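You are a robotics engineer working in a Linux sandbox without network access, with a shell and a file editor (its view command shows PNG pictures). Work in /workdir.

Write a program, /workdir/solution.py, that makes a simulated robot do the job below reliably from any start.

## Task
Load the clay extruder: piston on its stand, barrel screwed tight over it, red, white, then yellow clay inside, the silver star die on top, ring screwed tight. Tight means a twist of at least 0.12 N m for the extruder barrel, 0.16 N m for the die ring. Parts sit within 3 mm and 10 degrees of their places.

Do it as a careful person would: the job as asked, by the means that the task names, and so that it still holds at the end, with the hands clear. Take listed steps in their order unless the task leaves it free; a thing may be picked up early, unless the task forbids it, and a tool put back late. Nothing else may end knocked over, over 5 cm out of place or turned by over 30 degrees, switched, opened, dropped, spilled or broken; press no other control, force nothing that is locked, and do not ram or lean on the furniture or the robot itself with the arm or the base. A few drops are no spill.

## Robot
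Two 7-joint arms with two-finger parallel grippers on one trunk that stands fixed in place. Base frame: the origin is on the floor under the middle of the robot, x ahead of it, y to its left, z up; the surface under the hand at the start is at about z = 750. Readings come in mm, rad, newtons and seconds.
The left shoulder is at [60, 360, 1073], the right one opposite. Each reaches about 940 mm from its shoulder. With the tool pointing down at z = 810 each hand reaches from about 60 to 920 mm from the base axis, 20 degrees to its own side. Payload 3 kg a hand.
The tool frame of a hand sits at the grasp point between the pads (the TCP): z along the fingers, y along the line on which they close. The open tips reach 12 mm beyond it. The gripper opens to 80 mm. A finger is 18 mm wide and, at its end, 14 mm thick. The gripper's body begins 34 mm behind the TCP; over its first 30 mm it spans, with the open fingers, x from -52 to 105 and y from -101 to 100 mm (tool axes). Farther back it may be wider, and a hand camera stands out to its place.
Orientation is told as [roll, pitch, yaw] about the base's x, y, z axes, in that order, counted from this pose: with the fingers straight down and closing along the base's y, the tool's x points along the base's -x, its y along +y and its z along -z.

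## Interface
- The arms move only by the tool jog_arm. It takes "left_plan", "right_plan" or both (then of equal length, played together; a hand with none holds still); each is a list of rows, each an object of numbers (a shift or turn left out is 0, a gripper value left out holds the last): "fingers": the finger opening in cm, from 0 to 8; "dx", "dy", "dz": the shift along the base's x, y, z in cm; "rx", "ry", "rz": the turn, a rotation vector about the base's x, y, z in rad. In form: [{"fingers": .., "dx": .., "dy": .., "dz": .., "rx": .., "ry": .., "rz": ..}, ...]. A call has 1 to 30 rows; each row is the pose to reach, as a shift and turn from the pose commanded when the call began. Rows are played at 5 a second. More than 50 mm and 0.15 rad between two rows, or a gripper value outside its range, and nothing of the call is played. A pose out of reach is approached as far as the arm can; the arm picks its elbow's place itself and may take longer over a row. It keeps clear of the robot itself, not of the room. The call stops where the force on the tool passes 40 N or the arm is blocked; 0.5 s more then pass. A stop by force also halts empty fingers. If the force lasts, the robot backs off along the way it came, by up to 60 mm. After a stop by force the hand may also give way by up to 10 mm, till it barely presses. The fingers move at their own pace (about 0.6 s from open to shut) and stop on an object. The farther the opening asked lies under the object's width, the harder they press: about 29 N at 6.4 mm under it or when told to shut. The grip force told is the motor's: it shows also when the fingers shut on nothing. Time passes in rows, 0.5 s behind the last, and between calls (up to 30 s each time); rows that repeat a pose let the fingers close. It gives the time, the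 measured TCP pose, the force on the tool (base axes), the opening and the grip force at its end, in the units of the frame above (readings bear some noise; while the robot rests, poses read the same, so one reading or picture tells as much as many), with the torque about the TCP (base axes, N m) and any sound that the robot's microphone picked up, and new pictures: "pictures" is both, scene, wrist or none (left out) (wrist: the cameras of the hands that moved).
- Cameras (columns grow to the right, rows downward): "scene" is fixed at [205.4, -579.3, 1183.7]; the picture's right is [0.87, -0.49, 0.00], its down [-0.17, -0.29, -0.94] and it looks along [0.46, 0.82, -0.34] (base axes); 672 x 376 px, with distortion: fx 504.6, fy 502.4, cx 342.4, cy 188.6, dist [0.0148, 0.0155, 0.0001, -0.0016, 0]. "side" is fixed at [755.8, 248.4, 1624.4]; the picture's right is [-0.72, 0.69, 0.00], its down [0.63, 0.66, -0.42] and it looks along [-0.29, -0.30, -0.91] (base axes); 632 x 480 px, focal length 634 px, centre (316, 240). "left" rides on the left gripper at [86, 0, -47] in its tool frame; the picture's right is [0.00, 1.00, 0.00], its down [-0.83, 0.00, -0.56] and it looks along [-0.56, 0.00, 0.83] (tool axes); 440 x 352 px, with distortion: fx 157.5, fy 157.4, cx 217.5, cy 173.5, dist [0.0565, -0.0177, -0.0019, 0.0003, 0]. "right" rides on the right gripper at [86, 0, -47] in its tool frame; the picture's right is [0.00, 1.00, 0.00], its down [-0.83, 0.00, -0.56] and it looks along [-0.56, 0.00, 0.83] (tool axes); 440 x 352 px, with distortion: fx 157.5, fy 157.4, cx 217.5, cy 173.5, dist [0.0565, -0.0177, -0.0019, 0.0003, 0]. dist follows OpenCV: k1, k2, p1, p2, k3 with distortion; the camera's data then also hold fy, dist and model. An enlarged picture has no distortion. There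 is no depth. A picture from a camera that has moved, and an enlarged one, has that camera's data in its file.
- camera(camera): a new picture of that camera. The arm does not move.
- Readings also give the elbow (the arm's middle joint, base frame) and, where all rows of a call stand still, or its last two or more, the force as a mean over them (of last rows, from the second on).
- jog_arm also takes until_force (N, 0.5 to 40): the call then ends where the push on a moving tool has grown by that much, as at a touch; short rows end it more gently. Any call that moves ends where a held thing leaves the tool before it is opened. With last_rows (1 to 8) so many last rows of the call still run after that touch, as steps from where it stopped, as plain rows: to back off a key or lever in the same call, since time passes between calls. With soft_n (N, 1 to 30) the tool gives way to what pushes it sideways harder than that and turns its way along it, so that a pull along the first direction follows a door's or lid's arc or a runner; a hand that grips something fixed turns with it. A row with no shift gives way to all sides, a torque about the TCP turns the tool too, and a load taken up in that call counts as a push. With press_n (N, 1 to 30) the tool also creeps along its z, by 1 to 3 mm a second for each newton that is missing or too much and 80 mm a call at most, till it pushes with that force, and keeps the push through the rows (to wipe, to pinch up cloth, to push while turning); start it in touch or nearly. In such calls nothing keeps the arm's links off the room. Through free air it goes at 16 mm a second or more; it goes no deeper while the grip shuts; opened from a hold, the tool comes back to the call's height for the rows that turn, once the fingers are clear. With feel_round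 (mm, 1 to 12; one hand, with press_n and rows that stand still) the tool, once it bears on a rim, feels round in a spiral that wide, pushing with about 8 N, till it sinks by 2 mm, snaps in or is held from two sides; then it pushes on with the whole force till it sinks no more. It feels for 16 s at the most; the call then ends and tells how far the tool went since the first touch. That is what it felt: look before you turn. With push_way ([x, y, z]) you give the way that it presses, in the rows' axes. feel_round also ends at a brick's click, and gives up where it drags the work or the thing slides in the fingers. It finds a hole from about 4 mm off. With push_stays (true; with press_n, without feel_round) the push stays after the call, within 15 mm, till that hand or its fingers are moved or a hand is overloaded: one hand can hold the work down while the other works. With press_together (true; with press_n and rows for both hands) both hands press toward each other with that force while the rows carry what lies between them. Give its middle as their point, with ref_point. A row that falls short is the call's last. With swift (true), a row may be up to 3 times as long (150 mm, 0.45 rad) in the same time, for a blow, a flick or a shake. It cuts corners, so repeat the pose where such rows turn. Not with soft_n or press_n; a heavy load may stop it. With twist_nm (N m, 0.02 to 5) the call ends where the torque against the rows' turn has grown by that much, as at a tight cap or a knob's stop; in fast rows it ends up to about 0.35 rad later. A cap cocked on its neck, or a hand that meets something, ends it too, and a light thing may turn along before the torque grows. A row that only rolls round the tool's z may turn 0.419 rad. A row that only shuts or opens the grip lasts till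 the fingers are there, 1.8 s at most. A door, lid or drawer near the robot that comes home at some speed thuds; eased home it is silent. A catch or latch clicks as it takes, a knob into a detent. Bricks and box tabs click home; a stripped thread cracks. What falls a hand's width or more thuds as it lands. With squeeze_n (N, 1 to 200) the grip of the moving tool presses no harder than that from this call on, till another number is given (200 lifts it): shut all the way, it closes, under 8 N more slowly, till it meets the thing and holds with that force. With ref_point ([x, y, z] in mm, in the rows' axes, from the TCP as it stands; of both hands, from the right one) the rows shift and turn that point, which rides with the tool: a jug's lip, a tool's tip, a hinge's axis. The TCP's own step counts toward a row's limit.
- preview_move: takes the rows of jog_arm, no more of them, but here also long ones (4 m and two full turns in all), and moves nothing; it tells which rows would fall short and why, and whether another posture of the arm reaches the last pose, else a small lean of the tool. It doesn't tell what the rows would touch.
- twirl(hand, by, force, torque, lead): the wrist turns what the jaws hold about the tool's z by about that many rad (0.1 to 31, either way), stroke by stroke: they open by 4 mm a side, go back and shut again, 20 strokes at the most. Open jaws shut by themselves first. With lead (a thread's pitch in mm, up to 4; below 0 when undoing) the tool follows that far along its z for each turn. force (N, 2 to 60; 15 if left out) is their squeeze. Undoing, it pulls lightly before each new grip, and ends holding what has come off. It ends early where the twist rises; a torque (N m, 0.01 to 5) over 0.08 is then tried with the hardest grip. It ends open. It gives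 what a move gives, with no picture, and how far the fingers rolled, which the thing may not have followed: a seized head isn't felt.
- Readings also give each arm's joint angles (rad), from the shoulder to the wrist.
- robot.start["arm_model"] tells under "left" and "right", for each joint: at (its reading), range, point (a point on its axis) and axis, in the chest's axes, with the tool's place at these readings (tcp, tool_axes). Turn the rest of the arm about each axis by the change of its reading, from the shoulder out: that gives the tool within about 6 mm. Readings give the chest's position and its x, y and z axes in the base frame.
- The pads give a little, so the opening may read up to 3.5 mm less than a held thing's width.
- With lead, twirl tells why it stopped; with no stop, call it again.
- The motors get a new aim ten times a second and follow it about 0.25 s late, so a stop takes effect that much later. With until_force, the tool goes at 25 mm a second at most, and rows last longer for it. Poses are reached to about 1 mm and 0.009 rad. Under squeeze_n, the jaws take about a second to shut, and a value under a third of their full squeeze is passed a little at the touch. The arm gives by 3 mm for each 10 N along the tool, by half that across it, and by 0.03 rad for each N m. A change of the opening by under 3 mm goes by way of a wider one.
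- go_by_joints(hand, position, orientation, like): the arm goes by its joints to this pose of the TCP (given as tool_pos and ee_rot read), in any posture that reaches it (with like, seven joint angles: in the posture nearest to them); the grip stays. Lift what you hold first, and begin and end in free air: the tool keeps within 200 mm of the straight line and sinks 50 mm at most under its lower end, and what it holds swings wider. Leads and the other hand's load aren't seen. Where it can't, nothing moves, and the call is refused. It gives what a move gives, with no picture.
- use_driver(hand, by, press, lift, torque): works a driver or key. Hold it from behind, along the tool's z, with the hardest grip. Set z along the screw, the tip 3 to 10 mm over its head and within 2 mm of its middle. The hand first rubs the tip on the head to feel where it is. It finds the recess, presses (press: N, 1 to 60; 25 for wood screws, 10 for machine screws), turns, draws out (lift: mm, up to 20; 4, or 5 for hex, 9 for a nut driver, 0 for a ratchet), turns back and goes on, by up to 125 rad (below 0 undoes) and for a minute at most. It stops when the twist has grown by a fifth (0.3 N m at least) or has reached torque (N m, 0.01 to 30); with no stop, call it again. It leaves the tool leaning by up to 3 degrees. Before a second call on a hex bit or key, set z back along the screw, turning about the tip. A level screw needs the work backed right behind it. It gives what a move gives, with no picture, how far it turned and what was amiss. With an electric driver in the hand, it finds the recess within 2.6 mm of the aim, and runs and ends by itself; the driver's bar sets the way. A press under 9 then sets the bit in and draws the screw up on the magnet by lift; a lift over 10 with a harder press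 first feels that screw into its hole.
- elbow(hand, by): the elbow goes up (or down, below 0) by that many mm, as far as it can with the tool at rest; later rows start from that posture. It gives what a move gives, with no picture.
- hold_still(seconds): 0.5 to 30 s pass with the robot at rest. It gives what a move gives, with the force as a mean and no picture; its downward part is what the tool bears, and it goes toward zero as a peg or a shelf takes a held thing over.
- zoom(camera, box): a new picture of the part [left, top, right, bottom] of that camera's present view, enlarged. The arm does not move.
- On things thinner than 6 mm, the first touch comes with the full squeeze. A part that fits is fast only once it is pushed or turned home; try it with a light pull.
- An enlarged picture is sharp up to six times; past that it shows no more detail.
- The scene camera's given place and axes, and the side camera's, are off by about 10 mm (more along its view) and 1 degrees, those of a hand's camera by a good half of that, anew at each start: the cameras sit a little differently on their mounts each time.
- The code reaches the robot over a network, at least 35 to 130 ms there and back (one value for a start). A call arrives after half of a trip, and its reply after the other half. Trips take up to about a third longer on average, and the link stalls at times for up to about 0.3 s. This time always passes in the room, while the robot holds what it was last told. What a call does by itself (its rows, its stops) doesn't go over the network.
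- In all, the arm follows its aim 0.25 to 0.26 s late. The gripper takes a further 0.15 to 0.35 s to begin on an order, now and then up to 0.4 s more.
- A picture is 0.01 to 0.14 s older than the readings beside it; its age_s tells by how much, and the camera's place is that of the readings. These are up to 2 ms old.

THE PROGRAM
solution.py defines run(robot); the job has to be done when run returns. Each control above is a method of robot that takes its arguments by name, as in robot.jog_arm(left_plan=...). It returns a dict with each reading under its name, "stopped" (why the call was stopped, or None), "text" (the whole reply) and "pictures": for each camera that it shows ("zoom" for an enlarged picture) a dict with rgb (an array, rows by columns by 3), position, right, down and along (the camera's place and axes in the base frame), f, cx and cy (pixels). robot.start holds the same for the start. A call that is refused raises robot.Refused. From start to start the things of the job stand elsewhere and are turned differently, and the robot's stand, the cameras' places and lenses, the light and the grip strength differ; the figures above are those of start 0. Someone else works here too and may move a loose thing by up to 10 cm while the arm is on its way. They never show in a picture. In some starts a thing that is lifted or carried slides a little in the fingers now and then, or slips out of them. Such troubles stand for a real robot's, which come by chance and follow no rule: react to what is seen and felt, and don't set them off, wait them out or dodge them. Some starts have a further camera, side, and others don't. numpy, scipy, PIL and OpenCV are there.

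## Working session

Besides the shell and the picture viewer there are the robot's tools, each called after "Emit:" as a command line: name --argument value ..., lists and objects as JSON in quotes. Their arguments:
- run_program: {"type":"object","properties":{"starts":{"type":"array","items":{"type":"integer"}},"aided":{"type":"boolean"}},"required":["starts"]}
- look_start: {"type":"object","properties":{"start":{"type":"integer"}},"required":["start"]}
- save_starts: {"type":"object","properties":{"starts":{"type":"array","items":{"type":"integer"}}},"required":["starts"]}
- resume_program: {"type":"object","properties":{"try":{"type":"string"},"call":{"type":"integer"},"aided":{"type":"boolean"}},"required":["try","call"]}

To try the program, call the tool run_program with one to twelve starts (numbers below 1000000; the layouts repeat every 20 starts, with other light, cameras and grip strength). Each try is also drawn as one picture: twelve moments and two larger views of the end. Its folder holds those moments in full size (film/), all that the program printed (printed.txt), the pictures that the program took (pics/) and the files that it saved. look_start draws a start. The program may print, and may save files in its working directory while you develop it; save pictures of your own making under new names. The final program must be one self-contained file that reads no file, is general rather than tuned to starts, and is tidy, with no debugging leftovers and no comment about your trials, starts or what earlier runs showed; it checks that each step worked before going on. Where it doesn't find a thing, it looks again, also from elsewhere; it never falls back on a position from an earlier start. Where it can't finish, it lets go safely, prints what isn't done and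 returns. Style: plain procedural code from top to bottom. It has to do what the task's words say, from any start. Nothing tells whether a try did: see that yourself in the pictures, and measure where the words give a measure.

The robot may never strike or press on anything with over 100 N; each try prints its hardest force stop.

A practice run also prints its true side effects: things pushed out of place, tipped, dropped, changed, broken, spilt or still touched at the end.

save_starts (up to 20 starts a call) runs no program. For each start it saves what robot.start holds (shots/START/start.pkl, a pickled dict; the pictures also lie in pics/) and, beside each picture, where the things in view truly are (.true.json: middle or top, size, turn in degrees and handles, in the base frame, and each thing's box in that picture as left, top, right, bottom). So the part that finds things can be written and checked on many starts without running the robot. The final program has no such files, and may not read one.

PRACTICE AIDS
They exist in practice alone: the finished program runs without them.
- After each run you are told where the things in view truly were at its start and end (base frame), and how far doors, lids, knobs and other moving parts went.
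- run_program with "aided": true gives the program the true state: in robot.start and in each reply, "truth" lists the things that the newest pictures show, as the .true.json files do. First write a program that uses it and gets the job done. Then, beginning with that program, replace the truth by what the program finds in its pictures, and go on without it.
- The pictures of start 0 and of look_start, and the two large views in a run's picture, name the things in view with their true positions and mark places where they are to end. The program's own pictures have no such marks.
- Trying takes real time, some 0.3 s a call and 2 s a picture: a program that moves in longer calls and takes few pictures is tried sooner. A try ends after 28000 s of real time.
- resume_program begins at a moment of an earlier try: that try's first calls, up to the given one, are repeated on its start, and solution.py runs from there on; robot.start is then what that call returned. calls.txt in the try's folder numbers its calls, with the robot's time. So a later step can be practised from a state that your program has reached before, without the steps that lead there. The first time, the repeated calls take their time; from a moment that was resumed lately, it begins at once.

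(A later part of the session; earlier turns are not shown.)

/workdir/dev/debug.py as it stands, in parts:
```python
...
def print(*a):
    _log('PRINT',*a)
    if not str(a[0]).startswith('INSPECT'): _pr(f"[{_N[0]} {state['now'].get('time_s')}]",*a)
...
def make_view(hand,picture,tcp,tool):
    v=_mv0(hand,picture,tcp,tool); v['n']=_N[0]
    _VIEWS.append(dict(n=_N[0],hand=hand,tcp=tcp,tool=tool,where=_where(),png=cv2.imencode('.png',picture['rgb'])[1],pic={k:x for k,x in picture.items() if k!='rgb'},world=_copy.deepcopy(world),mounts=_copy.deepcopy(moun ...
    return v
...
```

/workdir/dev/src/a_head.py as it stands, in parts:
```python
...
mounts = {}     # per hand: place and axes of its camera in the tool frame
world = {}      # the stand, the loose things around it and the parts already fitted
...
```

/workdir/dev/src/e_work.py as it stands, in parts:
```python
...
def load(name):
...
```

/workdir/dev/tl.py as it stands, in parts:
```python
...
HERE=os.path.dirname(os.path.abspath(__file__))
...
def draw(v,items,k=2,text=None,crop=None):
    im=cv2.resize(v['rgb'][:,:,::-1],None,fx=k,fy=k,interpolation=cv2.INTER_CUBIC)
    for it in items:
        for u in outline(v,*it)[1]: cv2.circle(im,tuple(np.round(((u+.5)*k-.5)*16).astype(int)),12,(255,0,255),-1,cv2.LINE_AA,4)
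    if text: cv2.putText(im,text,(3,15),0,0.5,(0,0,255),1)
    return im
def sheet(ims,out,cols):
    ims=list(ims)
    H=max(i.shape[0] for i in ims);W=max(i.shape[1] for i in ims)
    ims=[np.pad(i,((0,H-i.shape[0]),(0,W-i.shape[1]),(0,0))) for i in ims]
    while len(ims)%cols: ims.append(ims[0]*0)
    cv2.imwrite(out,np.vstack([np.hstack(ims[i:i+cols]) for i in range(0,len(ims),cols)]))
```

View /workdir/runs/016_start0/film.png

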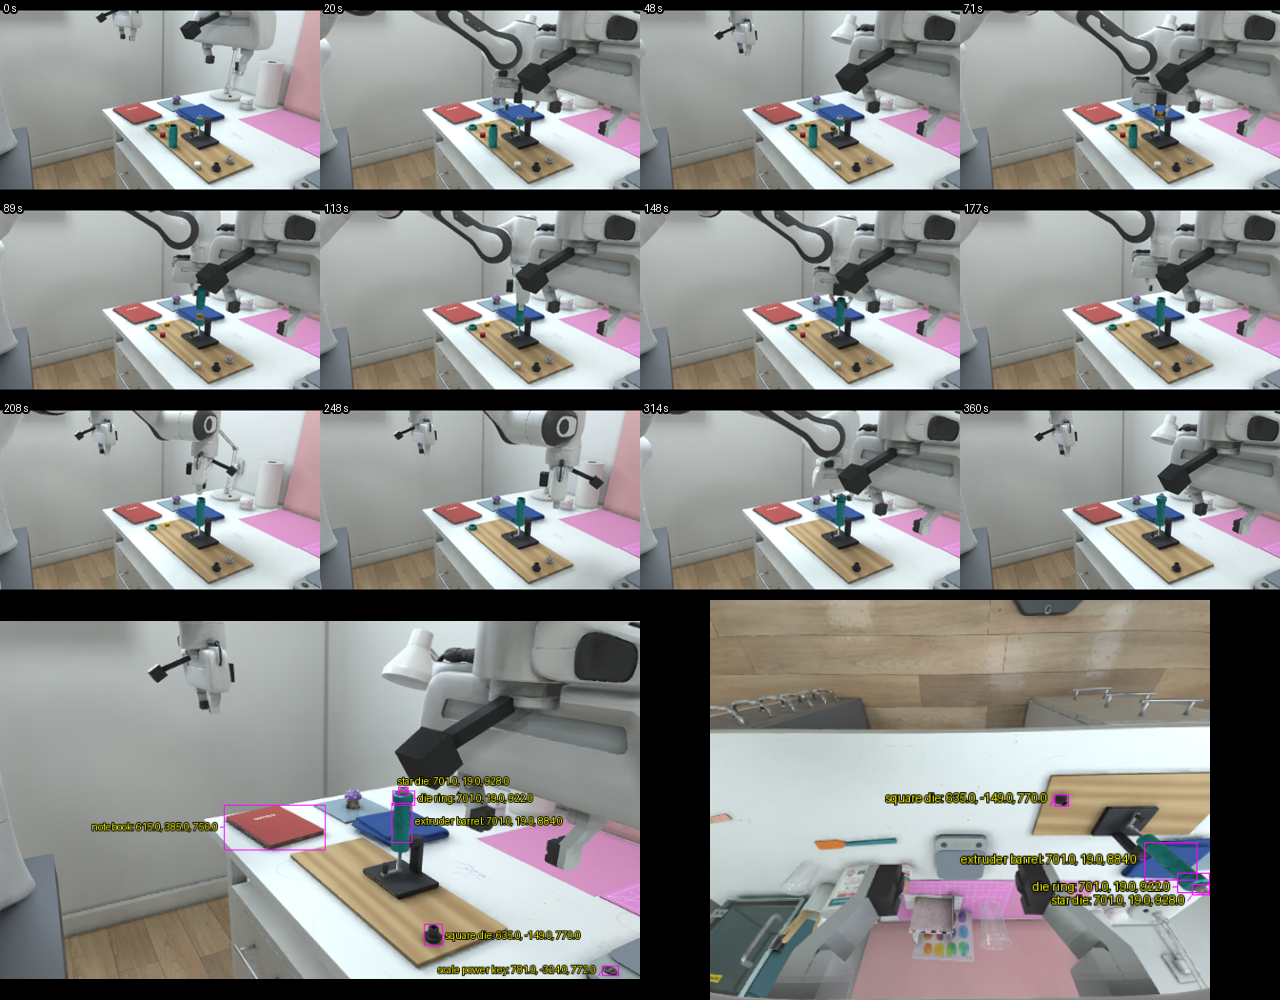

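```bash
cd /workdir; sed -n 29,128p runs/016_start0/log.txt | grep -v " screw" | cut -c1-230
```

```text
====== piston call 25 wall 51
26 44.8 travel<survey_views<survey R 9   pos [650.7, -104.5, 994.7] rot [0.003, 0.002, 0.002] F [-0.25, 0.19, -0.2] M [0.0, -0.05, 0.0] w 80.1 0.0 j7 0.319 
29 47.9 travel<park<make_room R 10   pos [478.0, -377.1, 1050.3] rot [0.0, 0.0, 0.002] F [-0.27, -0.48, 0.27] M [0.0, 0.0, 0.0] w 80.1 0.0 j7 0.141 
30 50.5 travel<survey_views<survey L 9   pos [650.0, 145.1, 992.9] rot [-0.003, 0.0, 0.0] F [0.5, -0.87, 0.06] M [0.01, -0.03, -0.01] w 79.9 0.1 j7 0.264 
     identify {'piston': ([738.0, 103.0, 759.4], np.float64(1.0)), 'barrel': ([596.7, 31.2, 759.4], np.float64(1.0)), 'red clay': ([600.6, 108.2, 759.4], np.float64(1.0)), 'white clay': ([593.5, -110.8, 759.4], np.float64(1.0)), '
33 57.8 travel<pick L 18 3.18  pos [737.3, 102.2, 908.8] rot [-0.002, -0.002, -2.156] F [0.49, 0.0, 0.11] M [-0.04, -0.02, 0.02] w 31.4 0.0 j7 -1.778 
     fit [34] recognise<check_undisturbed<pick at [738.38 104.21 759.35] d [0.33 1.19 0.  ] tilt [0. 0.] q 0.77
35 59.8 pick L 6   pos [738.2, 102.5, 801.4] rot [-0.002, -0.002, -2.156] F [0.4, 0.4, 0.2] M [0.02, 0.0, 0.0] w 31.4 0.1 j7 -1.785 
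     fit [36] recognise<pick at [739.22 103.64 759.35] d [ 1.18  0.63 -0.  ] tilt [-0. -0.] q 0.93
37 62.4 pick L 7  {'until_force': 6} pos [739.4, 104.4, 774.5] rot [-0.002, -0.002, -2.156] F [0.4, -0.3, 0.1] M [0.0, 0.01, -0.02] w 31.4 0.1 j7 -1.785 
38 63.8 pick L 2 0.0 {'squeeze_n': 200} pos [739.4, 104.4, 774.5] rot [-0.002, -0.002, -2.164] F [0.12, -0.16, 0.24] M [0.04, -0.01, 0.01] w 20.5 29.3 j7 -1.794 
     fit [39] pick at [739.21 103.63 759.35] d [-0.01 -0.02 -0.  ] tilt [-0. -0.] q 0.81
40 66.2 travel<insert L 8   pos [701.6, 21.5, 897.8] rot [-0.002, -0.002, -2.239] F [0.1, -0.2, -0.9] M [-0.01, 0.0, -0.03] w 20.5 28.5 j7 -1.733 
     fit [41] check_hold<insert at [701.34  20.73 882.62] d [-0.01 -0.01 -0.03] tilt [-0.02 -0.06] q 0.75
     fit [41] check_hold<insert at [700.89  20.4  882.27] d [-0.46 -0.35 -0.38] tilt [ 0.37 -0.25] q 0.79
     fit [42] locate_stand<insert at [699.74  19.62 844.35] d [-0.31 -0.33 -0.  ] tilt [ 0. -0.] q 0.82
43 68.5 centre_over_stand<insert L 5   pos [699.5, 20.6, 877.9] rot [-0.002, -0.001, -2.237] F [0.2, 0.0, -1.1] M [0.02, 0.03, 0.0] w 20.5 28.8 j7 -1.73 
44 70.8 insert L 12  {'until_force': 4} pos [700.0, 20.3, 871.1] rot [-0.002, -0.001, -2.237] F [0.7, -0.2, -0.5] M [-0.03, -0.02, 0.0] w 20.5 29.2 j7 -1.728 stopped in row 8 (left hand): the force on the tool changed by as much a
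45 73.0 insert L 8  {'press_n': 5} pos [700.1, 20.1, 867.4] rot [0.002, 0.0, -2.237] F [1.71, 0.04, 2.7] M [-0.02, 0.0, -0.01] w 20.5 29.5 j7 -1.728 
     fit [46] check_hold<insert at [699.88  19.32 852.26] d [-0.04 -0.01  0.01] tilt [-0.25 -0.04] q 0.78
     fit [46] check_hold<insert at [699.51  19.06 851.97] d [-0.42 -0.27 -0.28] tilt [ 0.12 -0.29] q 0.8
47 75.2 let_go L 2 3.18  pos [700.1, 20.2, 867.4] rot [-0.002, -0.002, -2.237] F [0.09, -0.13, 0.24] M [-0.01, 0.02, -0.01] w 31.6 0.0 j7 -1.728 
48 76.6 travel<inspect L 4 6.0  pos [698.5, 20.3, 904.2] rot [-0.002, -0.002, -2.237] F [-0.41, -0.1, -0.14] M [0.0, -0.01, -0.03] w 59.6 0.0 j7 -1.726 
50 78.3 travel<inspect L 4 6.0  pos [646.4, -48.4, 904.1] rot [-0.002, 0.0, -2.239] F [-0.64, -0.28, -0.03] M [0.0, 0.0, -0.01] w 59.6 0.1 j7 -1.595 
     fit [49, 51] inspect at [699.48  19.63 852.27] d [-0.41  0.31 -0.09] tilt [ 0.35 -0.71] q 0.93
PRINT INSPECT piston [-0.41  0.31 -0.09] [ 0.35 -0.71] 0.9262719695864894 1.0
     fit [49, 51] inspect at [699.63  19.59 844.35] d [-0.25  0.28  0.  ] tilt [-0. -0.] q 0.84
====== barrel call 51 wall 114
52 80.7 travel<pick L 5 4.0  pos [596.1, 30.4, 909.7] rot [-0.004, 0.0, -2.349] F [-0.78, 0.55, -0.24] M [-0.01, -0.02, 0.01] w 39.5 0.0 j7 -1.754 
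     fit [53] recognise<check_undisturbed<pick at [596.55  32.31 759.35] d [-0.1   1.13  0.  ] tilt [ 0. -0.] q 0.91
     fit [53] recognise<check_undisturbed<pick at [600.52 109.64 759.35] d [-0.05  1.49 -0.  ] tilt [-0.  0.] q 0.99
54 82.3 pick L 4   pos [596.1, 31.2, 866.1] rot [-0.004, 0.0, -2.349] F [-0.3, 0.2, 0.7] M [0.0, -0.02, 0.0] w 39.5 0.0 j7 -1.745 
     fit [55] recognise<pick at [596.95  31.7  759.35] d [ 0.3   0.51 -0.  ] tilt [ 0. -0.] q 0.92
56 85.6 pick L 12  {'until_force': 6} pos [596.4, 31.8, 817.3] rot [-0.004, 0.0, -2.349] F [0.7, 0.2, 0.6] M [-0.01, 0.0, 0.01] w 39.5 0.1 j7 -1.751 
57 86.9 pick L 2 0.0 {'squeeze_n': 200} pos [596.3, 31.8, 817.3] rot [-0.004, 0.0, -2.349] F [-0.08, 0.1, -0.04] M [-0.02, 0.0, 0.01] w 29.7 29.5 j7 -1.751 
     fit [58] pick at [596.58  31.66 759.35] d [-0.36 -0.03  0.  ] tilt [ 0. -0.] q 0.85
59 89.3 travel<insert L 8   pos [699.3, 20.3, 943.6] rot [-0.007, -0.002, -2.239] F [0.4, -0.8, -0.8] M [0.0, 0.02, -0.02] w 29.7 28.4 j7 -1.719 
     fit [60] check_hold<insert at [699.3   20.44 885.61] d [-0.09  0.22 -0.04] tilt [ 0.25 -0.2 ] q 0.89
     fit [60] check_hold<insert at [699.2   20.54 885.38] d [-0.19  0.32 -0.27] tilt [ 0.14 -0.51] q 0.88
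     fit [61] locate_stand<insert at [699.38  19.66 844.35] d [-0.25  0.07  0.  ] tilt [-0. -0.] q 0.88
62 91.5 centre_over_stand<insert L 5   pos [698.9, 19.3, 926.7] rot [-0.007, -0.002, -2.239] F [0.2, -0.6, -0.9] M [0.0, 0.02, 0.03] w 29.7 29.5 j7 -1.716 
63 92.5 centre_over_stand<insert L 2   pos [699.5, 20.4, 927.7] rot [-0.007, -0.002, -2.239] F [-0.4, -1.2, -0.9] M [0.01, 0.02, 0.01] w 29.7 29.2 j7 -1.717 
64 93.6 centre_over_stand<insert L 2   pos [699.0, 19.3, 926.3] rot [-0.007, -0.002, -2.239] F [0.3, -0.9, -1.2] M [0.03, -0.01, -0.01] w 29.7 29.3 j7 -1.716 
65 98.4 insert L 20  {'until_force': 4} pos [699.4, 19.5, 907.0] rot [-0.005, -0.002, -2.238] F [-0.7, 1.5, -0.8] M [-0.1, -0.03, -0.02] w 29.6 29.0 j7 -1.728 stopped in row 20 (left hand): the force on the tool changed by as much
66 100.6 insert L 8  {'press_n': 5} pos [699.5, 19.4, 907.0] rot [-0.005, -0.002, -2.238] F [-2.08, 2.23, 4.32] M [-0.03, 0.01, 0.03] w 29.6 28.7 j7 -1.728 
     fit [67] check_hold<insert at [699.67  19.56 849.01] d [-0.01  0.32 -0.05] tilt [ 0.11 -0.21] q 0.85
     fit [67] check_hold<insert at [699.61  19.72 848.77] d [-0.07  0.48 -0.28] tilt [-0.04 -0.57] q 0.89
68 102.8 let_go L 2 4.0  pos [699.5, 19.4, 907.0] rot [-0.005, -0.002, -2.238] F [-0.01, 0.28, -0.17] M [-0.01, 0.02, 0.02] w 39.4 0.1 j7 -1.726 
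72 113.3 let_go<screw L 2 4.0  pos [700.3, 19.1, 903.2] rot [-0.004, 0.005, 2.499] F [0.21, 0.22, -0.13] M [0.01, -0.01, 0.0] w 40.0 0.0 j7 -3.11 
76 124.6 let_go<screw L 2 4.0  pos [699.1, 20.2, 902.2] rot [0.002, -0.002, 2.496] F [-0.12, -0.34, -0.01] M [0.05, -0.02, 0.0] w 40.2 0.0 j7 -3.091 
80 136.2 let_go<screw L 2 4.0  pos [699.9, 19.6, 902.4] rot [0.0, 0.003, 2.496] F [-0.31, -0.15, -0.2] M [0.0, 0.01, 0.04] w 40.2 0.1 j7 -3.065 
87 151.7 let_go<screw L 2 4.0  pos [700.3, 19.5, 902.5] rot [0.0, -0.001, -2.594] F [-0.01, 0.06, -0.09] M [0.0, 0.01, -0.01] w 40.1 0.1 j7 -1.946 
88 153.6 travel<inspect L 6 6.0  pos [698.0, 19.6, 960.5] rot [0.003, -0.004, -2.243] F [-0.05, 0.07, 0.39] M [0.0, 0.02, 0.0] w 60.0 0.1 j7 -1.63 
90 155.2 travel<inspect L 4 6.0  pos [647.2, -48.5, 961.2] rot [0.003, -0.002, -2.243] F [-0.44, -0.25, 0.1] M [-0.01, 0.03, -0.02] w 60.0 0.0 j7 -1.504 
     fit [89, 91] inspect at [700.45  20.27 844.12] d [ 0.77  0.71 -0.24] tilt [-0.29 -0.95] q 0.9
PRINT INSPECT barrel [ 0.77  0.71 -0.24] [-0.29 -0.95] 0.9016602020158951 0.5
     fit [89, 91] inspect at [700.11  19.05 844.35] d [ 0.43 -0.52 -0.  ] tilt [-0. -0.] q 0.83
====== red clay call 91 wall 311
92 157.7 travel<pick L 6 3.1  pos [598.4, 107.9, 961.0] rot [-0.001, -0.002, -1.841] F [-0.39, 0.25, -0.08] M [0.0, -0.03, 0.0] w 31.2 0.0 j7 -1.33 
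     fit [93] recognise<check_undisturbed<pick at [600.33 108.83 759.35] d [-0.24  0.68 -0.  ] tilt [-0.  0.] q 0.99
94 159.9 pick L 7   pos [602.7, 108.8, 802.2] rot [-0.001, 0.0, -1.841] F [0.1, 0.3, 0.1] M [-0.05, 0.0, 0.02] w 31.2 0.0 j7 -1.244 
     fit [95] recognise<pick at [601.72 108.71 759.35] d [ 1.16  0.56 -0.  ] tilt [-0.  0.] q 0.62
96 162.2 pick L 7  {'until_force': 6} pos [601.6, 108.7, 778.0] rot [-0.001, -0.002, -1.841] F [-1.1, -0.5, -0.2] M [0.02, 0.0, -0.01] w 31.2 0.1 j7 -1.23 
97 164.0 pick L 2 0.0 {'squeeze_n': 15} pos [601.6, 108.7, 778.0] rot [-0.001, -0.002, -1.841] F [-0.01, 0.0, -0.23] M [0.0, 0.0, -0.02] w 19.8 13.8 j7 -1.23 
     fit [98] pick at [601.61 107.83 759.35] d [-0.11 -0.89 -0.  ] tilt [-0.  0.] q 0.68
99 167.0 travel<insert L 10   pos [702.7, 17.6, 962.1] rot [-0.002, -0.003, -2.244] F [0.2, 0.2, 0.0] M [0.0, 0.04, 0.01] w 19.8 13.7 j7 -1.625 
     fit [100] check_hold<insert at [702.31  16.75 943.45] d [-0.03 -0.04 -0.01] tilt [0.08 0.01] q 0.61
     fit [100] check_hold<insert at [701.38  15.74 942.66] d [-0.96 -1.05 -0.79] tilt [2.08 1.23] q 0.69
     fit [101] locate_stand<insert at [699.87  18.71 844.35] d [-0.24 -0.33 -0.  ] tilt [-0. -0.] q 0.88
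102 169.1 centre_over_stand<insert L 5   pos [698.3, 21.6, 943.9] rot [-0.004, -0.004, -2.236] F [1.1, 0.5, -0.6] M [-0.01, 0.03, 0.03] w 19.8 13.6 j7 -1.613 
103 170.1 centre_over_stand<insert L 2   pos [699.7, 19.5, 944.5] rot [-0.004, -0.004, -2.236] F [-0.7, -0.6, -0.3] M [-0.02, -0.03, 0.01] w 19.8 14.2 j7 -1.613 
104 171.1 centre_over_stand<insert L 2   pos [699.8, 19.7, 943.6] rot [-0.004, -0.004, -2.236] F [0.9, 0.3, -0.6] M [-0.03, 0.0, -0.02] w 19.8 13.5 j7 -1.613 
105 173.6 insert L 9  {'until_force': 4} pos [699.4, 20.2, 936.1] rot [-0.002, -0.002, -2.236] F [1.4, -1.0, -0.4] M [0.0, -0.04, 0.0] w 19.8 14.1 j7 -1.609 
     fit [106] check_hold<insert at [699.08  19.39 917.43] d [ 0.02 -0.01 -0.02] tilt [ 0.05 -0.02] q 0.48
     fit [106] check_hold<insert at [697.97  18.15 916.54] d [-1.09 -1.25 -0.92] tilt [2.14 1.43] q 0.54
     fit [106] check_hold<insert at [692.82  10.39 916.42] d [ 0.16 -0.84 -4.77] tilt [23.16 34.12] q 0.5
     fit [106] check_hold<insert at [698.3   18.25 916.74] d [ 2.61  3.15 -1.8 ] tilt [5.48 6.05] q 0.5
     fit [106] check_hold<insert at [700.58  20.83 919.91] d [-1.9  -2.94  1.88] tilt [-10.6  -11.75] q 0.49
     fit [106] check_hold<insert at [703.74  25.35 922.18] d [-1.91 -2.45  1.94] tilt [-20.44 -25.49] q 0.39
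107 175.3 let_go L 2 3.1  pos [699.3, 20.2, 936.1] rot [-0.002, -0.002, -2.236] F [0.11, -0.02, 0.2] M [-0.01, 0.03, 0.0] w 30.8 0.1 j7 -1.609 
108 176.9 travel<inspect L 4 6.0  pos [698.1, 20.3, 960.8] rot [-0.002, -0.002, -2.236] F [0.12, 0.11, -0.17] M [-0.03, 0.01, -0.03] w 59.6 0.1 j7 -1.614 
110 178.5 travel<inspect L 4 6.0  pos [645.5, -47.7, 961.7] rot [-0.002, -0.002, -2.236] F [-0.05, -0.31, -0.19] M [0.01, 0.03, 0.02] w 59.6 0.0 j7 -1.487 
     fit [111] inspect at [699.91  19.13 865.54] d [ 0.83 -0.25 -0.81] tilt [-0.  0.] q 1.0
PRINT INSPECT red clay [ 0.83 -0.25 -0.81] [-0.  0.] 0.999938698396037 0.9135499596595764
     fit [109, 111] inspect at [699.94  19.13 844.35] d [ 0.85 -0.26  0.  ] tilt [-0. -0.] q 0.88
```

Emit:
run_program --starts '[1,2,3,4,5,6,7,8]' --aided true

```text
start 1: the program ran to its end; ended at 407 s after 239 calls; force stops 0; side effects: none; picture: runs/017_start1/film.png
truly, at the start (base frame, mm): piston middle [605.0, -49.0, 766.0], turned -86.0 degrees; clay slug middle [658.0, -124.0, 767.0], turned -112.0 degrees; clay slug middle [592.0, -124.0, 767.0], turned -20.0 degrees; clay slug middle [606.0, 15.0, 767.0], turned -6.0 degrees; star die middle [678.0, -174.0, 770.0], turned -72.0 degrees; extruder barrel middle [666.0, 84.0, 798.0], turned 104.0 degrees; die ring middle [744.0, 96.0, 766.0], turned -4.0 degrees; square die middle [635.0, -198.0, 770.0], turned -90.0 degrees; extruder stand middle [705.0, -30.0, 809.0], turned -90.0 degrees; clay work board middle [670.0, -30.0, 754.0], turned -90.0 degrees; notebook middle [615.0, 335.0, 756.0], turned 7.0 degrees; scale power key middle [781.0, -374.0, 772.0], slid to -0.0 (shut 0.0, open 2.0)
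truly, at the end (base frame, mm): piston middle [700.0, -30.0, 859.0], turned -119.0 degrees; clay slug middle [700.0, -30.0, 874.0], turned -111.0 degrees; clay slug middle [700.0, -31.0, 890.0], turned -29.0 degrees; clay slug middle [699.0, -30.0, 906.0], turned 36.0 degrees; star die middle [700.0, -31.0, 928.0], turned -72.0 degrees; extruder barrel middle [700.0, -31.0, 884.0], turned 98.0 degrees; die ring middle [700.0, -31.0, 922.0], turned -23.0 degrees; notebook middle [615.0, 335.0, 756.0], turned 7.0 degrees; square die middle [635.0, -198.0, 770.0], turned -90.0 degrees; scale power key middle [781.0, -374.0, 772.0], slid to -0.0 (shut 0.0, open 2.0); scale tare key middle [778.0, -468.0, 772.0], slid to -0.0 (shut 0.0, open 2.0)
truly, parts that move: scale power key slides from 0 (shut) to 2 (open) mm: -0 at the start, -0 to -0 on the way, -0 at the end; top pedestal drawer slides from 0 (shut) to 455 (open) mm: 0 at the start, 0 to 0 on the way, 0 at the end; scale tare key slides from 0 (shut) to 2 (open) mm: -0 at the start, -0 to -0 on the way, -0 at the end; dial turns from 0 (shut) to 355 (open) degrees: 0 at the start, 0 to 0 on the way, 0 at the end
[101 178.4] Setback with the red clay: the red clay is not where it was seen
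[238 402.0] The extruder is loaded.

start 2: the program ran to its end; ended at 206 s after 133 calls; force stops 0; side effects: none; picture: runs/017_start2/film.png
truly, at the start (base frame, mm): piston middle [593.0, 148.0, 766.0], turned 100.0 degrees; clay slug middle [676.0, 139.0, 767.0], turned -142.0 degrees; clay slug middle [610.0, 23.0, 767.0], turned -144.0 degrees; clay slug middle [720.0, -151.0, 767.0], turned -83.0 degrees; star die middle [621.0, -83.0, 770.0], turned -16.0 degrees; extruder barrel middle [723.0, 131.0, 798.0], turned -112.0 degrees; die ring middle [609.0, 87.0, 766.0], turned 12.0 degrees; square die middle [635.0, -148.0, 770.0], turned -90.0 degrees; notebook middle [615.0, 385.0, 756.0], turned 7.0 degrees; extruder stand middle [705.0, 20.0, 809.0], turned -90.0 degrees; clay work board middle [670.0, 20.0, 754.0], turned -90.0 degrees; microfibre cloth middle [865.0, 218.0, 761.0], its own corners [[789.0, 301.0, 753.0], [785.0, 291.0, 759.0], [773.0, 286.0, 762.0], [795.0, 302.0, 770.0]], 27% lying open; unbaked clay toadstool middle [850.0, 400.0, 782.0], turned -70.0 degrees; scale power key middle [781.0, -324.0, 772.0], slid to -0.0 (shut 0.0, open 2.0); baking tile middle [850.0, 400.0, 753.0], turned -87.0 degrees
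truly, at the end (base frame, mm): piston middle [701.0, 19.0, 859.0], turned 97.0 degrees; clay slug middle [701.0, 18.0, 874.0], turned -138.0 degrees; clay slug middle [610.0, 23.0, 767.0], turned -144.0 degrees; clay slug middle [720.0, -151.0, 767.0], turned -83.0 degrees; star die middle [621.0, -83.0, 770.0], turned -16.0 degrees; extruder barrel middle [701.0, 19.0, 884.0], turned -109.0 degrees; die ring middle [609.0, 87.0, 766.0], turned 12.0 degrees; notebook middle [615.0, 385.0, 756.0], turned 7.0 degrees; square die middle [635.0, -148.0, 770.0], turned -90.0 degrees; scale power key middle [781.0, -324.0, 772.0], slid to -0.0 (shut 0.0, open 2.0)
truly, parts that move: scale power key slides from 0 (shut) to 2 (open) mm: -0 at the start, -0 to -0 on the way, -0 at the end; scale tare key slides from 0 (shut) to 2 (open) mm: -0 at the start, -0 to -0 on the way, -0 at the end; top pedestal drawer slides from 0 (shut) to 455 (open) mm: 0 at the start, 0 to 0 on the way, 0 at the end; dial turns from 0 (shut) to 355 (open) degrees: 0 at the start, 0 to 0 on the way, 0 at the end
[111 174.0] Setback with the white clay: the white clay has been moved
[118 183.8] Setback with the white clay: there is no room for the hand at the white clay
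[125 192.5] Setback with the white clay: there is no room for the hand at the white clay
[132 201.3] Setback with the white clay: there is no room for the hand at the white clay
[132 201.3] Not done: white clay, yellow clay, star die, ring (the white clay could not be fitted).

start 3: the program ran to its end; ended at 387 s after 232 calls; force stops 0; side effects: none; picture: runs/017_start3/film.png
truly, at the start (base frame, mm): piston middle [606.0, 47.0, 766.0], turned 68.0 degrees; clay slug middle [694.0, -71.0, 767.0], turned -12.0 degrees; clay slug middle [617.0, -11.0, 767.0], turned -164.0 degrees; clay slug middle [622.0, -70.0, 767.0], turned 131.0 degrees; star die middle [727.0, -128.0, 770.0], turned -158.0 degrees; extruder barrel middle [734.0, 170.0, 798.0], turned 36.0 degrees; die ring middle [668.0, 118.0, 766.0], turned 73.0 degrees; square die middle [635.0, -148.0, 770.0], turned -90.0 degrees; scale power key middle [781.0, -324.0, 772.0], slid to -0.0 (shut 0.0, open 2.0); notebook middle [615.0, 385.0, 756.0], turned 7.0 degrees; extruder stand middle [705.0, 20.0, 809.0], turned -90.0 degrees; scale tare key middle [778.0, -418.0, 772.0], slid to -0.0 (shut 0.0, open 2.0); clay work board middle [670.0, 20.0, 754.0], turned -90.0 degrees; digital scale middle [848.0, -373.0, 762.0], turned -92.0 degrees; unbaked clay toadstool middle [850.0, 400.0, 782.0], turned -70.0 degrees; microfibre cloth middle [865.0, 218.0, 761.0], its own corners [[789.0, 301.0, 753.0], [785.0, 291.0, 759.0], [773.0, 286.0, 762.0], [795.0, 302.0, 770.0]], 27% lying open
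truly, at the end (base frame, mm): piston middle [701.0, 19.0, 859.0], turned 96.0 degrees; clay slug middle [702.0, 18.0, 874.0], turned -1.0 degrees; clay slug middle [701.0, 20.0, 890.0], turned -170.0 degrees; clay slug middle [702.0, 18.0, 906.0], turned 157.0 degrees; star die middle [701.0, 19.0, 928.0], turned -160.0 degrees; extruder barrel middle [701.0, 19.0, 884.0], turned 37.0 degrees; die ring middle [701.0, 19.0, 922.0], turned 36.0 degrees; notebook middle [615.0, 385.0, 756.0], turned 7.0 degrees; square die middle [636.0, -149.0, 770.0], turned -90.0 degrees; scale power key middle [781.0, -324.0, 772.0], slid to -0.0 (shut 0.0, open 2.0)
truly, parts that move: scale power key slides from 0 (shut) to 2 (open) mm: -0 at the start, -0 to -0 on the way, -0 at the end; scale tare key slides from 0 (shut) to 2 (open) mm: -0 at the start, -0 to -0 on the way, -0 at the end; dial turns from 0 (shut) to 355 (open) degrees: 0 at the start, 0 to 0 on the way, 0 at the end
[231 382.1] The extruder is loaded.

start 4: the program ran to its end; ended at 362 s after 222 calls; force stops 0; side effects: none; picture: runs/017_start4/film.png
truly, at the start (base frame, mm): piston middle [595.0, -129.0, 766.0], turned -85.0 degrees; clay slug middle [632.0, -3.0, 767.0], turned 18.0 degrees; clay slug middle [603.0, -45.0, 767.0], turned 32.0 degrees; clay slug middle [621.0, 39.0, 767.0], turned -145.0 degrees; star die middle [729.0, -156.0, 770.0], turned -122.0 degrees; extruder barrel middle [604.0, 103.0, 798.0], turned -85.0 degrees; die ring middle [670.0, 188.0, 766.0], turned -90.0 degrees; square die middle [635.0, -148.0, 770.0], turned -90.0 degrees; notebook middle [615.0, 385.0, 756.0], turned 7.0 degrees; extruder stand middle [705.0, 20.0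, 809.0], turned -90.0 degrees; clay work board middle [670.0, 20.0, 754.0], turned -90.0 degrees; scale power key middle [781.0, -324.0, 772.0], slid to -0.0 (shut 0.0, open 2.0)
truly, at the end (base frame, mm): piston middle [701.0, 19.0, 859.0], turned -86.0 degrees; clay slug middle [701.0, 18.0, 874.0], turned -13.0 degrees; clay slug middle [701.0, 20.0, 890.0], turned 71.0 degrees; clay slug middle [701.0, 19.0, 906.0], turned 131.0 degrees; star die middle [700.0, 19.0, 928.0], turned -122.0 degrees; extruder barrel middle [701.0, 19.0, 884.0], turned -109.0 degrees; die ring middle [701.0, 19.0, 922.0], turned -106.0 degrees; notebook middle [615.0, 385.0, 756.0], turned 7.0 degrees; square die middle [635.0, -149.0, 770.0], turned -90.0 degrees; scale tare key middle [778.0, -418.0, 772.0], slid to -0.0 (shut 0.0, open 2.0); scale power key middle [781.0, -324.0, 772.0], slid to -0.0 (shut 0.0, open 2.0)
truly, parts that move: scale power key slides from 0 (shut) to 2 (open) mm: -0 at the start, -0 to -0 on the way, -0 at the end; scale tare key slides from 0 (shut) to 2 (open) mm: -0 at the start, -0 to -0 on the way, -0 at the end; top pedestal drawer slides from 0 (shut) to 455 (open) mm: 0 at the start, 0 to 0 on the way, 0 at the end
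[221 357.6] The extruder is loaded.

start 5: the program ran to its end; ended at 343 s after 214 calls; force stops 0; side effects: none; picture: runs/017_start5/film.png
truly, at the start (base frame, mm): piston middle [733.0, 173.0, 766.0], turned 6.0 degrees; clay slug middle [738.0, -150.0, 767.0], turned -81.0 degrees; clay slug middle [612.0, 34.0, 767.0], turned 57.0 degrees; clay slug middle [613.0, -7.0, 767.0], turned 9.0 degrees; star die middle [700.0, -148.0, 770.0], turned -90.0 degrees; extruder barrel middle [670.0, 132.0, 798.0], turned 77.0 degrees; die ring middle [607.0, 151.0, 766.0], turned 77.0 degrees; notebook middle [615.0, 385.0, 756.0], turned 7.0 degrees; square die middle [635.0, -148.0, 770.0], turned -90.0 degrees; clay work board middle [670.0, 20.0, 754.0], turned -90.0 degrees; extruder stand middle [705.0, 20.0, 809.0], turned -90.0 degrees
truly, at the end (base frame, mm): piston middle [701.0, 19.0, 859.0], turned -15.0 degrees; clay slug middle [701.0, 20.0, 874.0], turned -105.0 degrees; clay slug middle [701.0, 19.0, 890.0], turned 47.0 degrees; clay slug middle [701.0, 20.0, 906.0], turned 13.0 degrees; star die middle [701.0, 19.0, 928.0], turned -92.0 degrees; extruder barrel middle [701.0, 19.0, 884.0], turned 77.0 degrees; die ring middle [701.0, 19.0, 922.0], turned 61.0 degrees; notebook middle [615.0, 385.0, 756.0], turned 7.0 degrees; square die middle [635.0, -148.0, 770.0], turned -90.0 degrees; scale tare key middle [778.0, -417.0, 772.0], slid to -0.0 (shut 0.0, open 2.0); scale power key middle [781.0, -324.0, 772.0], slid to -0.0 (shut 0.0, open 2.0)
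truly, parts that move: scale tare key slides from 0 (shut) to 2 (open) mm: -0 at the start, -0 to -0 on the way, -0 at the end; scale power key slides from 0 (shut) to 2 (open) mm: -0 at the start, -0 to -0 on the way, -0 at the end; top pedestal drawer slides from 0 (shut) to 455 (open) mm: 0 at the start, 0 to 0 on the way, 0 at the end; dial turns from 0 (shut) to 355 (open) degrees: 0 at the start, 0 to 0 on the way, 0 at the end
[213 339.1] The extruder is loaded.

start 6: the program ran to its end; ended at 397 s after 234 calls; force stops 0; side effects: none; picture: runs/017_start6/film.png
truly, at the start (base frame, mm): piston middle [683.0, -246.0, 766.0], turned -39.0 degrees; clay slug middle [606.0, -141.0, 767.0], turned -127.0 degrees; clay slug middle [682.0, -195.0, 767.0], turned 69.0 degrees; clay slug middle [600.0, 42.0, 767.0], turned 8.0 degrees; star die middle [618.0, -28.0, 770.0], turned 69.0 degrees; extruder barrel middle [675.0, 31.0, 798.0], turned 40.0 degrees; die ring middle [635.0, 93.0, 766.0], turned 143.0 degrees; square die middle [635.0, -248.0, 770.0], turned -90.0 degrees; notebook middle [615.0, 285.0, 756.0], turned 7.0 degrees; extruder stand middle [705.0, -80.0, 809.0], turned -90.0 degrees; microfibre cloth middle [865.0, 118.0, 761.0], its own corners [[789.0, 201.0, 753.0], [785.0, 191.0, 759.0], [773.0, 186.0, 762.0], [795.0, 202.0, 770.0]], 27% lying open; clay work board middle [670.0, -80.0, 754.0], turned -90.0 degrees; unbaked clay toadstool middle [850.0, 300.0, 782.0], turned -70.0 degrees; baking tile middle [850.0, 300.0, 753.0], turned -87.0 degrees; scale power key middle [781.0, -424.0, 772.0], slid to -0.0 (shut 0.0, open 2.0)
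truly, at the end (base frame, mm): piston middle [699.0, -79.0, 859.0], turned -46.0 degrees; clay slug middle [700.0, -79.0, 874.0], turned -93.0 degrees; clay slug middle [699.0, -80.0, 890.0], turned 70.0 degrees; clay slug middle [699.0, -80.0, 906.0], turned 11.0 degrees; star die middle [699.0, -79.0, 928.0], turned 78.0 degrees; extruder barrel middle [700.0, -79.0, 884.0], turned 44.0 degrees; die ring middle [700.0, -79.0, 922.0], turned 126.0 degrees; notebook middle [615.0, 285.0, 756.0], turned 7.0 degrees; square die middle [635.0, -248.0, 770.0], turned -90.0 degrees; scale power key middle [781.0, -424.0, 772.0], slid to -0.0 (shut 0.0, open 2.0)
truly, parts that move: scale power key slides from 0 (shut) to 2 (open) mm: -0 at the start, -0 to -0 on the way, -0 at the end; top pedestal drawer slides from 0 (shut) to 455 (open) mm: 0 at the start, 0 to 0 on the way, 0 at the end
[60 89.3] Setback with the barrel: stopped in row 7 (right hand): the held thing left the tool; the commanded pose is now the measured one
[233 392.0] The extruder is loaded.

start 7: the program ran to its end; ended at 381 s after 259 calls; force stops 0; side effects: none; picture: runs/017_start7/film.png
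truly, at the start (base frame, mm): piston middle [678.0, 191.0, 766.0], turned -101.0 degrees; clay slug middle [625.0, -22.0, 767.0], turned 25.0 degrees; clay slug middle [742.0, -72.0, 767.0], turned -111.0 degrees; clay slug middle [696.0, -142.0, 767.0], turned 35.0 degrees; star die middle [628.0, 66.0, 770.0], turned 162.0 degrees; extruder barrel middle [660.0, -82.0, 798.0], turned 36.0 degrees; die ring middle [619.0, 188.0, 766.0], turned 25.0 degrees; notebook middle [615.0, 385.0, 756.0], turned 7.0 degrees; square die middle [635.0, -148.0, 770.0], turned -90.0 degrees; clay work board middle [670.0, 20.0, 754.0], turned -90.0 degrees; extruder stand middle [705.0, 20.0, 809.0], turned -90.0 degrees; scale power key middle [781.0, -324.0, 772.0], slid to -0.0 (shut 0.0, open 2.0)
truly, at the end (base frame, mm): piston middle [701.0, 21.0, 859.0], turned -106.0 degrees; clay slug middle [700.0, 20.0, 874.0], turned 121.0 degrees; clay slug middle [701.0, 20.0, 890.0], turned -100.0 degrees; clay slug middle [701.0, 20.0, 906.0], turned 34.0 degrees; star die middle [701.0, 21.0, 928.0], turned 67.0 degrees; extruder barrel middle [701.0, 21.0, 884.0], turned 47.0 degrees; die ring middle [837.0, 61.0, 757.0], turned 131.0 degrees; notebook middle [615.0, 385.0, 756.0], turned 7.0 degrees; square die middle [635.0, -148.0, 770.0], turned -90.0 degrees; scale tare key middle [778.0, -418.0, 772.0], slid to -0.0 (shut 0.0, open 2.0); scale power key middle [781.0, -324.0, 772.0], slid to -0.0 (shut 0.0, open 2.0)
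truly, parts that move: scale power key slides from 0 (shut) to 2 (open) mm: -0 at the start, -0 to -0 on the way, -0 at the end; scale tare key slides from 0 (shut) to 2 (open) mm: -0 at the start, -0 to -0 on the way, -0 at the end; top pedestal drawer slides from 0 (shut) to 455 (open) mm: 0 at the start, 0 to 0 on the way, 0 at the end; dial turns from 0 (shut) to 355 (open) degrees: 0 at the start, 0 to 0 on the way, 0 at the end
[175 260.6] Setback with the ring: stopped in row 7 (left hand): the held thing left the tool; the commanded pose is now the measured one
[239 340.5] Setback with the ring: the ring does not go in
[249 359.4] Setback with the ring: the arm fell short
[258 376.8] Setback with the ring: the arm fell short
[258 376.8] Not done: ring (the ring could not be fitted).

start 8: the program ran to its end; ended at 329 s after 221 calls; force stops 0; side effects: none; picture: runs/017_start8/film.png
truly, at the start (base frame, mm): piston middle [593.0, 76.0, 766.0], turned -132.0 degrees; clay slug middle [725.0, -135.0, 767.0], turned -90.0 degrees; clay slug middle [624.0, -86.0, 767.0], turned 104.0 degrees; clay slug middle [595.0, -219.0, 767.0], turned -59.0 degrees; star die middle [742.0, -189.0, 770.0], turned 144.0 degrees; extruder barrel middle [729.0, 95.0, 798.0], turned -22.0 degrees; die ring middle [607.0, -19.0, 766.0], turned -155.0 degrees; square die middle [635.0, -198.0, 770.0], turned -90.0 degrees; notebook middle [615.0, 335.0, 756.0], turned 7.0 degrees; extruder stand middle [705.0, -30.0, 809.0], turned -90.0 degrees; clay work board middle [670.0, -30.0, 754.0], turned -90.0 degrees; microfibre cloth middle [865.0, 168.0, 761.0], its own corners [[789.0, 251.0, 753.0], [785.0, 241.0, 759.0], [773.0, 236.0,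 762.0], [795.0, 252.0, 770.0]], 27% lying open
truly, at the end (base frame, mm): piston middle [701.0, -31.0, 859.0], turned -126.0 degrees; clay slug middle [702.0, -31.0, 874.0], turned -83.0 degrees; clay slug middle [701.0, -31.0, 890.0], turned -150.0 degrees; clay slug middle [701.0, -30.0, 906.0], turned -94.0 degrees; star die middle [700.0, -31.0, 928.0], turned 145.0 degrees; extruder barrel middle [701.0, -31.0, 884.0], turned -24.0 degrees; die ring middle [607.0, -19.0, 766.0], turned -155.0 degrees; notebook middle [615.0, 335.0, 756.0], turned 7.0 degrees; square die middle [635.0, -198.0, 770.0], turned -90.0 degrees; scale power key middle [781.0, -374.0, 772.0], slid to -0.0 (shut 0.0, open 2.0); scale tare key middle [778.0, -468.0, 772.0], slid to -0.0 (shut 0.0, open 2.0)
truly, parts that move: top pedestal drawer slides from 0 (shut) to 455 (open) mm: 0 at the start, 0 to 0 on the way, 0 at the end; scale power key slides from 0 (shut) to 2 (open) mm: -0 at the start, -0 to -0 on the way, -0 at the end; scale tare key slides from 0 (shut) to 2 (open) mm: -0 at the start, -0 to -0 on the way, -0 at the end; dial turns from 0 (shut) to 355 (open) degrees: 0 at the start, 0 to 0 on the way, 0 at the end
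[158 232.8] Setback with the star die: stopped in row 8 (right hand): the held thing left the tool; the commanded pose is now the measured one
[175 259.8] Setback with the star die: stopped in row 7 (right hand): the held thing left the tool; the commanded pose is now the measured one
[202 298.8] Setback with the star die: the arm fell short
[220 324.1] Setback with the star die: the star die is not where it was seen
[220 324.1] Not done: star die, ring (the star die could not be fitted).
```

```bash
cd /workdir; cat > dev/lg.sh <<'E'
#!/bin/bash
# lg.sh run from to [width]
awk -v a=$2 -v b=$3 '{ if ($1 ~ /^[0-9]+$/) n=$1; if (n>=a && n<=b) print }' /workdir/runs/$1_*/log.txt | sed -e 's/np.float64//g' | cut -c1-${4:-220}
E
chmod +x dev/lg.sh; echo == 019; dev/lg.sh 017 0 0 >/dev/null; ls runs | tail -8; L() { awk -v a=$2 -v b=$3 '{ if ($1 ~ /^[0-9]+$/) n=$1; if (n>=a && n<=b) print }' runs/$1/log.txt | sed -e 's/np.float64//g' | cut -c1-${4:-220}; }; L 017_start2 108 118 420; grep identify runs/017_start2/log.txt | head -1 | sed -e 's/np.float64//g'
```

```text
== 019
017_start1
017_start2
017_start3
017_start4
017_start5
017_start6
017_start7
017_start8
108 171.4 travel<inspect L 4 6.0  pos [645.3, -46.9, 959.8] rot [0.002, -0.002, -2.25] F [-0.42, -0.19, 0.21] M [0.02, 0.02, 0.0] w 59.6 0.1 j7 -1.489 
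     fit [109] inspect at [701.38  18.04 865.73] d [1.2  0.11 0.36] tilt [ 0. -0.] q 0.92
PRINT INSPECT red clay [1.2  0.11 0.36] [ 0. -0.] 0.9182665448552304 0.5
     fit [107, 109] inspect at [700.96  19.04 843.36] d [0.78 1.12 0.  ] tilt [ 0. -0.] q 0.72
====== white clay call 109 wall 336
110 174.0 travel<pick L 7 3.1  pos [765.5, 97.3, 959.7] rot [-0.003, 0.003, -2.353] F [0.26, 0.5, -0.1] M [0.01, 0.0, -0.02] w 30.6 0.1 j7 -1.862 
     fit [111] recognise<check_undisturbed<pick at [760.32 102.47 758.36] d [-5.6   2.14  0.  ] tilt [-0.  0.] q 0.15
PRINT Setback with the white clay: the white clay has been moved
112 178.6 travel<survey_views<survey L 19   pos [652.4, 144.2, 994.2] rot [-0.002, 0.0, 0.005] F [-0.05, 0.28, 0.16] M [0.0, 0.04, -0.01] w 30.6 0.1 j7 0.367 
115 181.2 travel<park<make_room L 9   pos [482.3, 381.4, 1051.0] rot [0.004, -0.003, 0.004] F [-0.29, 0.46, 0.25] M [0.03, 0.02, 0.04] w 30.6 0.1 j7 -0.002 
116 183.8 travel<survey_views<survey R 10   pos [649.9, -107.7, 992.7] rot [0.0, 0.002, 0.0] F [0.27, 0.73, 0.5] M [-0.01, 0.02, 0.04] w 79.9 0.0 j7 0.288 
     identify {'white clay': ([767.4, 9.1, 758.4], (1.0)), 'yellow clay': ([719.9, -152.1, 758.4], (1.0)), 'star die': ([621.3, -83.4, 758.4], (1.0)), 'ring': ([609.6, 86.7, 758.4], (1.0)), 'square die': ([635.0, -148.5, 758.4], (1.0))}
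PRINT Setback with the white clay: there is no room for the hand at the white clay
     identify {'piston': ([593.2, 148.3, 758.4], (1.0)), 'barrel': ([722.1, 130.7, 758.4], (1.0)), 'red clay': ([675.0, 138.9, 758.4], (1.0)), 'white clay': ([765.9, 100.3, 758.4], (1.0)), 'yellow clay': ([719.7, -151.5, 758.4], (1.0)), 'star die': ([620.9, -82.8, 758.4], (1.0)), 'ring': ([609.3, 87.3, 758.4], (1.0)), 'square die': ([634.6, -147.8, 758.4], (1.0))}
```

```bash
cd /workdir; cat > dev/lg.sh <<'E'
#!/bin/bash
# lg.sh run_folder from to [width]
awk -v a=$2 -v b=$3 '{ if ($1 ~ /^[0-9]+$/) n=$1; if (n>=a && n<=b) print }' /workdir/runs/$1/log.txt | sed -e 's/np.float64//g' -e 's/; the commanded pose.*//' | cut -c1-${4:-220}
E
cat dev/tl.py; cat dev/t7.py; cat dev/ed.py; nproc; free -g
```

```text
import pickle,sys,os,glob,time
import cv2,numpy as np
np.set_printoptions(precision=2,suppress=True,linewidth=190)
HERE=os.path.dirname(os.path.abspath(__file__))
for f in sorted(glob.glob(HERE+'/src/*.py')): exec(compile(open(f).read(),f,'exec'))
def nominal():
    for h in SIDES: mounts[h]=(CAMERA_AT.copy(),CAMERA_AXES.copy())
nominal()
def oldview(d):
    v=make_view(d['hand'],d['pic'],np.array(d['pos']),Rot.from_euler('xyz',d['rot']).as_matrix()@TOOL_DOWN); v['rgb']=d['pic']['rgb']; v['name']=d['name']; return v
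def draw(v,items,k=2,text=None,crop=None):
    im=cv2.resize(v['rgb'][:,:,::-1],None,fx=k,fy=k,interpolation=cv2.INTER_CUBIC)
    for it in items:
        for u in outline(v,*it)[1]: cv2.circle(im,tuple(np.round(((u+.5)*k-.5)*16).astype(int)),12,(255,0,255),-1,cv2.LINE_AA,4)
    if text: cv2.putText(im,text,(3,15),0,0.5,(0,0,255),1)
    return im
def sheet(ims,out,cols):
    ims=list(ims)
    H=max(i.shape[0] for i in ims);W=max(i.shape[1] for i in ims)
    ims=[np.pad(i,((0,H-i.shape[0]),(0,W-i.shape[1]),(0,0))) for i in ims]
    while len(ims)%cols: ims.append(ims[0]*0)
    cv2.imwrite(out,np.vstack([np.hstack(ims[i:i+cols]) for i in range(0,len(ims),cols)]))
from tl import *
for s in range(1,13):
    D=pickle.load(open(f'../runs/011_start{s}/survey.pkl','rb')); T=D[0]
    st=[t for t in T if t['name']=='extruder stand'][0]['centre']
    world.update(stand=np.array([700,st[1],843.6]),fitted=[],held=None)
    V=[oldview(d) for d in D[1:] if d['name'].startswith('survey')]
    t=time.time(); r=identify(V,list(THINGS)); out=[]
    for n,p in r.items():
        tt=min(T,key=lambda t:np.linalg.norm(np.array(t['centre'][:2])-p[0][:2]))
        out.append(f"{n}->{tt['name'].split()[-1]} {np.linalg.norm(np.array(tt['centre'][:2])-p[0][:2]):.0f}")
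    print(s,len(r),round(time.time()-t,1),np.degrees(plate_turn(V)).round(),' | '.join(out))
def sub(p,a,b,cnt=1):
    p='/workdir/dev/src/'+p; s=open(p).read(); assert a in s,(p,a); open(p,'w').write(s.replace(a,b) if cnt==0 else s.replace(a,b,cnt))
def between(p,a,b,new):
    p='/workdir/dev/src/'+p; s=open(p).read(); i=s.index(a); j=s.index(b,i) if b else len(s); open(p,'w').write(s[:i]+new+s[j:])
2
               total        used        free      shared  buff/cache   available
Mem:               3           0           3           0           0           3
Swap:              0           0           0
```

```bash
cd /workdir/dev; cat >> tl.py <<'E'
def load_run(name):
    return pickle.load(open(f'{HERE}/../runs/{name}/debug.pkl','rb'))
def restore(d):
    import copy
    world.clear(); world.update(copy.deepcopy(d['world'])); mounts.update(copy.deepcopy(d['mounts']))
def rview(d):
    pic=dict(d['pic'],rgb=cv2.imdecode(d['png'],1))
    v=make_view(d['hand'],pic,d['tcp'],d['tool']); v['rgb']=pic['rgb']; v['n']=d['n']; return v
def by_n(D,n): return [d for d in D['views'] if d['n']==n][0]
def show(run,ns,out='/workdir/view/v.png',k=1,cols=3,fits=True):
    D=load_run(run); ims=[]
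    for n in ns:
        d=by_n(D,n); restore(d); v=rview(d); items=[]
        if fits and d['fits']:
            seen=set()
            for w,shape,p,others,q,m in sorted(d['fits'],key=lambda f:-f[4]):
                key=shape['height']
                if key not in seen: seen.add(key); items.append((shape,p,others)); mounts.update(m)
        ims.append(draw(v,items,k,f"{n} {d['where'][:40]}"))
    sheet(ims,out,cols)
def brief(truth):
    return '; '.join(f"{t['name'].split()[-1] if 'die' not in t['name'] else t['name']} {np.round(t['centre'],1).tolist()}" for t in truth or [] if any(k in t['name'] for k in('piston','slug','die','barrel','stand')))
if __name__=='__main__':
    show(sys.argv[1],[int(a) for a in sys.argv[2].split(',')],k=float(sys.argv[3]) if len(sys.argv)>3 else 1,cols=int(sys.argv[4]) if len(sys.argv)>4 else 3,fits=len(sys.argv)<6)
E
python3 tl.py 017_start2 113,114,117,118 1.3 2; python3 - <<'E'
from tl import *
D=load_run('017_start2'); print([ (d['n'],d['where'][:12]) for d in D['views'] if 'survey' in d['where']]); d=by_n(D,113); print(d['truth'][0]); print(cv2.imdecode(d['png'],1).shape)
E
```

```text
[(27, 'look<survey_'), (28, 'look<survey_'), (31, 'look<survey_'), (32, 'look<survey_'), (113, 'look<survey_'), (114, 'look<survey_'), (117, 'look<survey_'), (118, 'look<survey_'), (120, 'look<survey_'), (121, 'look<survey_'), (124, 'look<survey_'), (125, 'look<survey_'), (127, 'look<survey_'), (128, 'look<survey_'), (131, 'look<survey_'), (132, 'look<survey_')]
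{'name': 'piston', 'centre': [701.0, 19.0, 859.0], 'size': [22.0, 22.0, 14.0], 'yaw': 97.0, 'tilt': 0, 'foot_top_z': [852.0, 866.0]}
(351, 440, 3)
```

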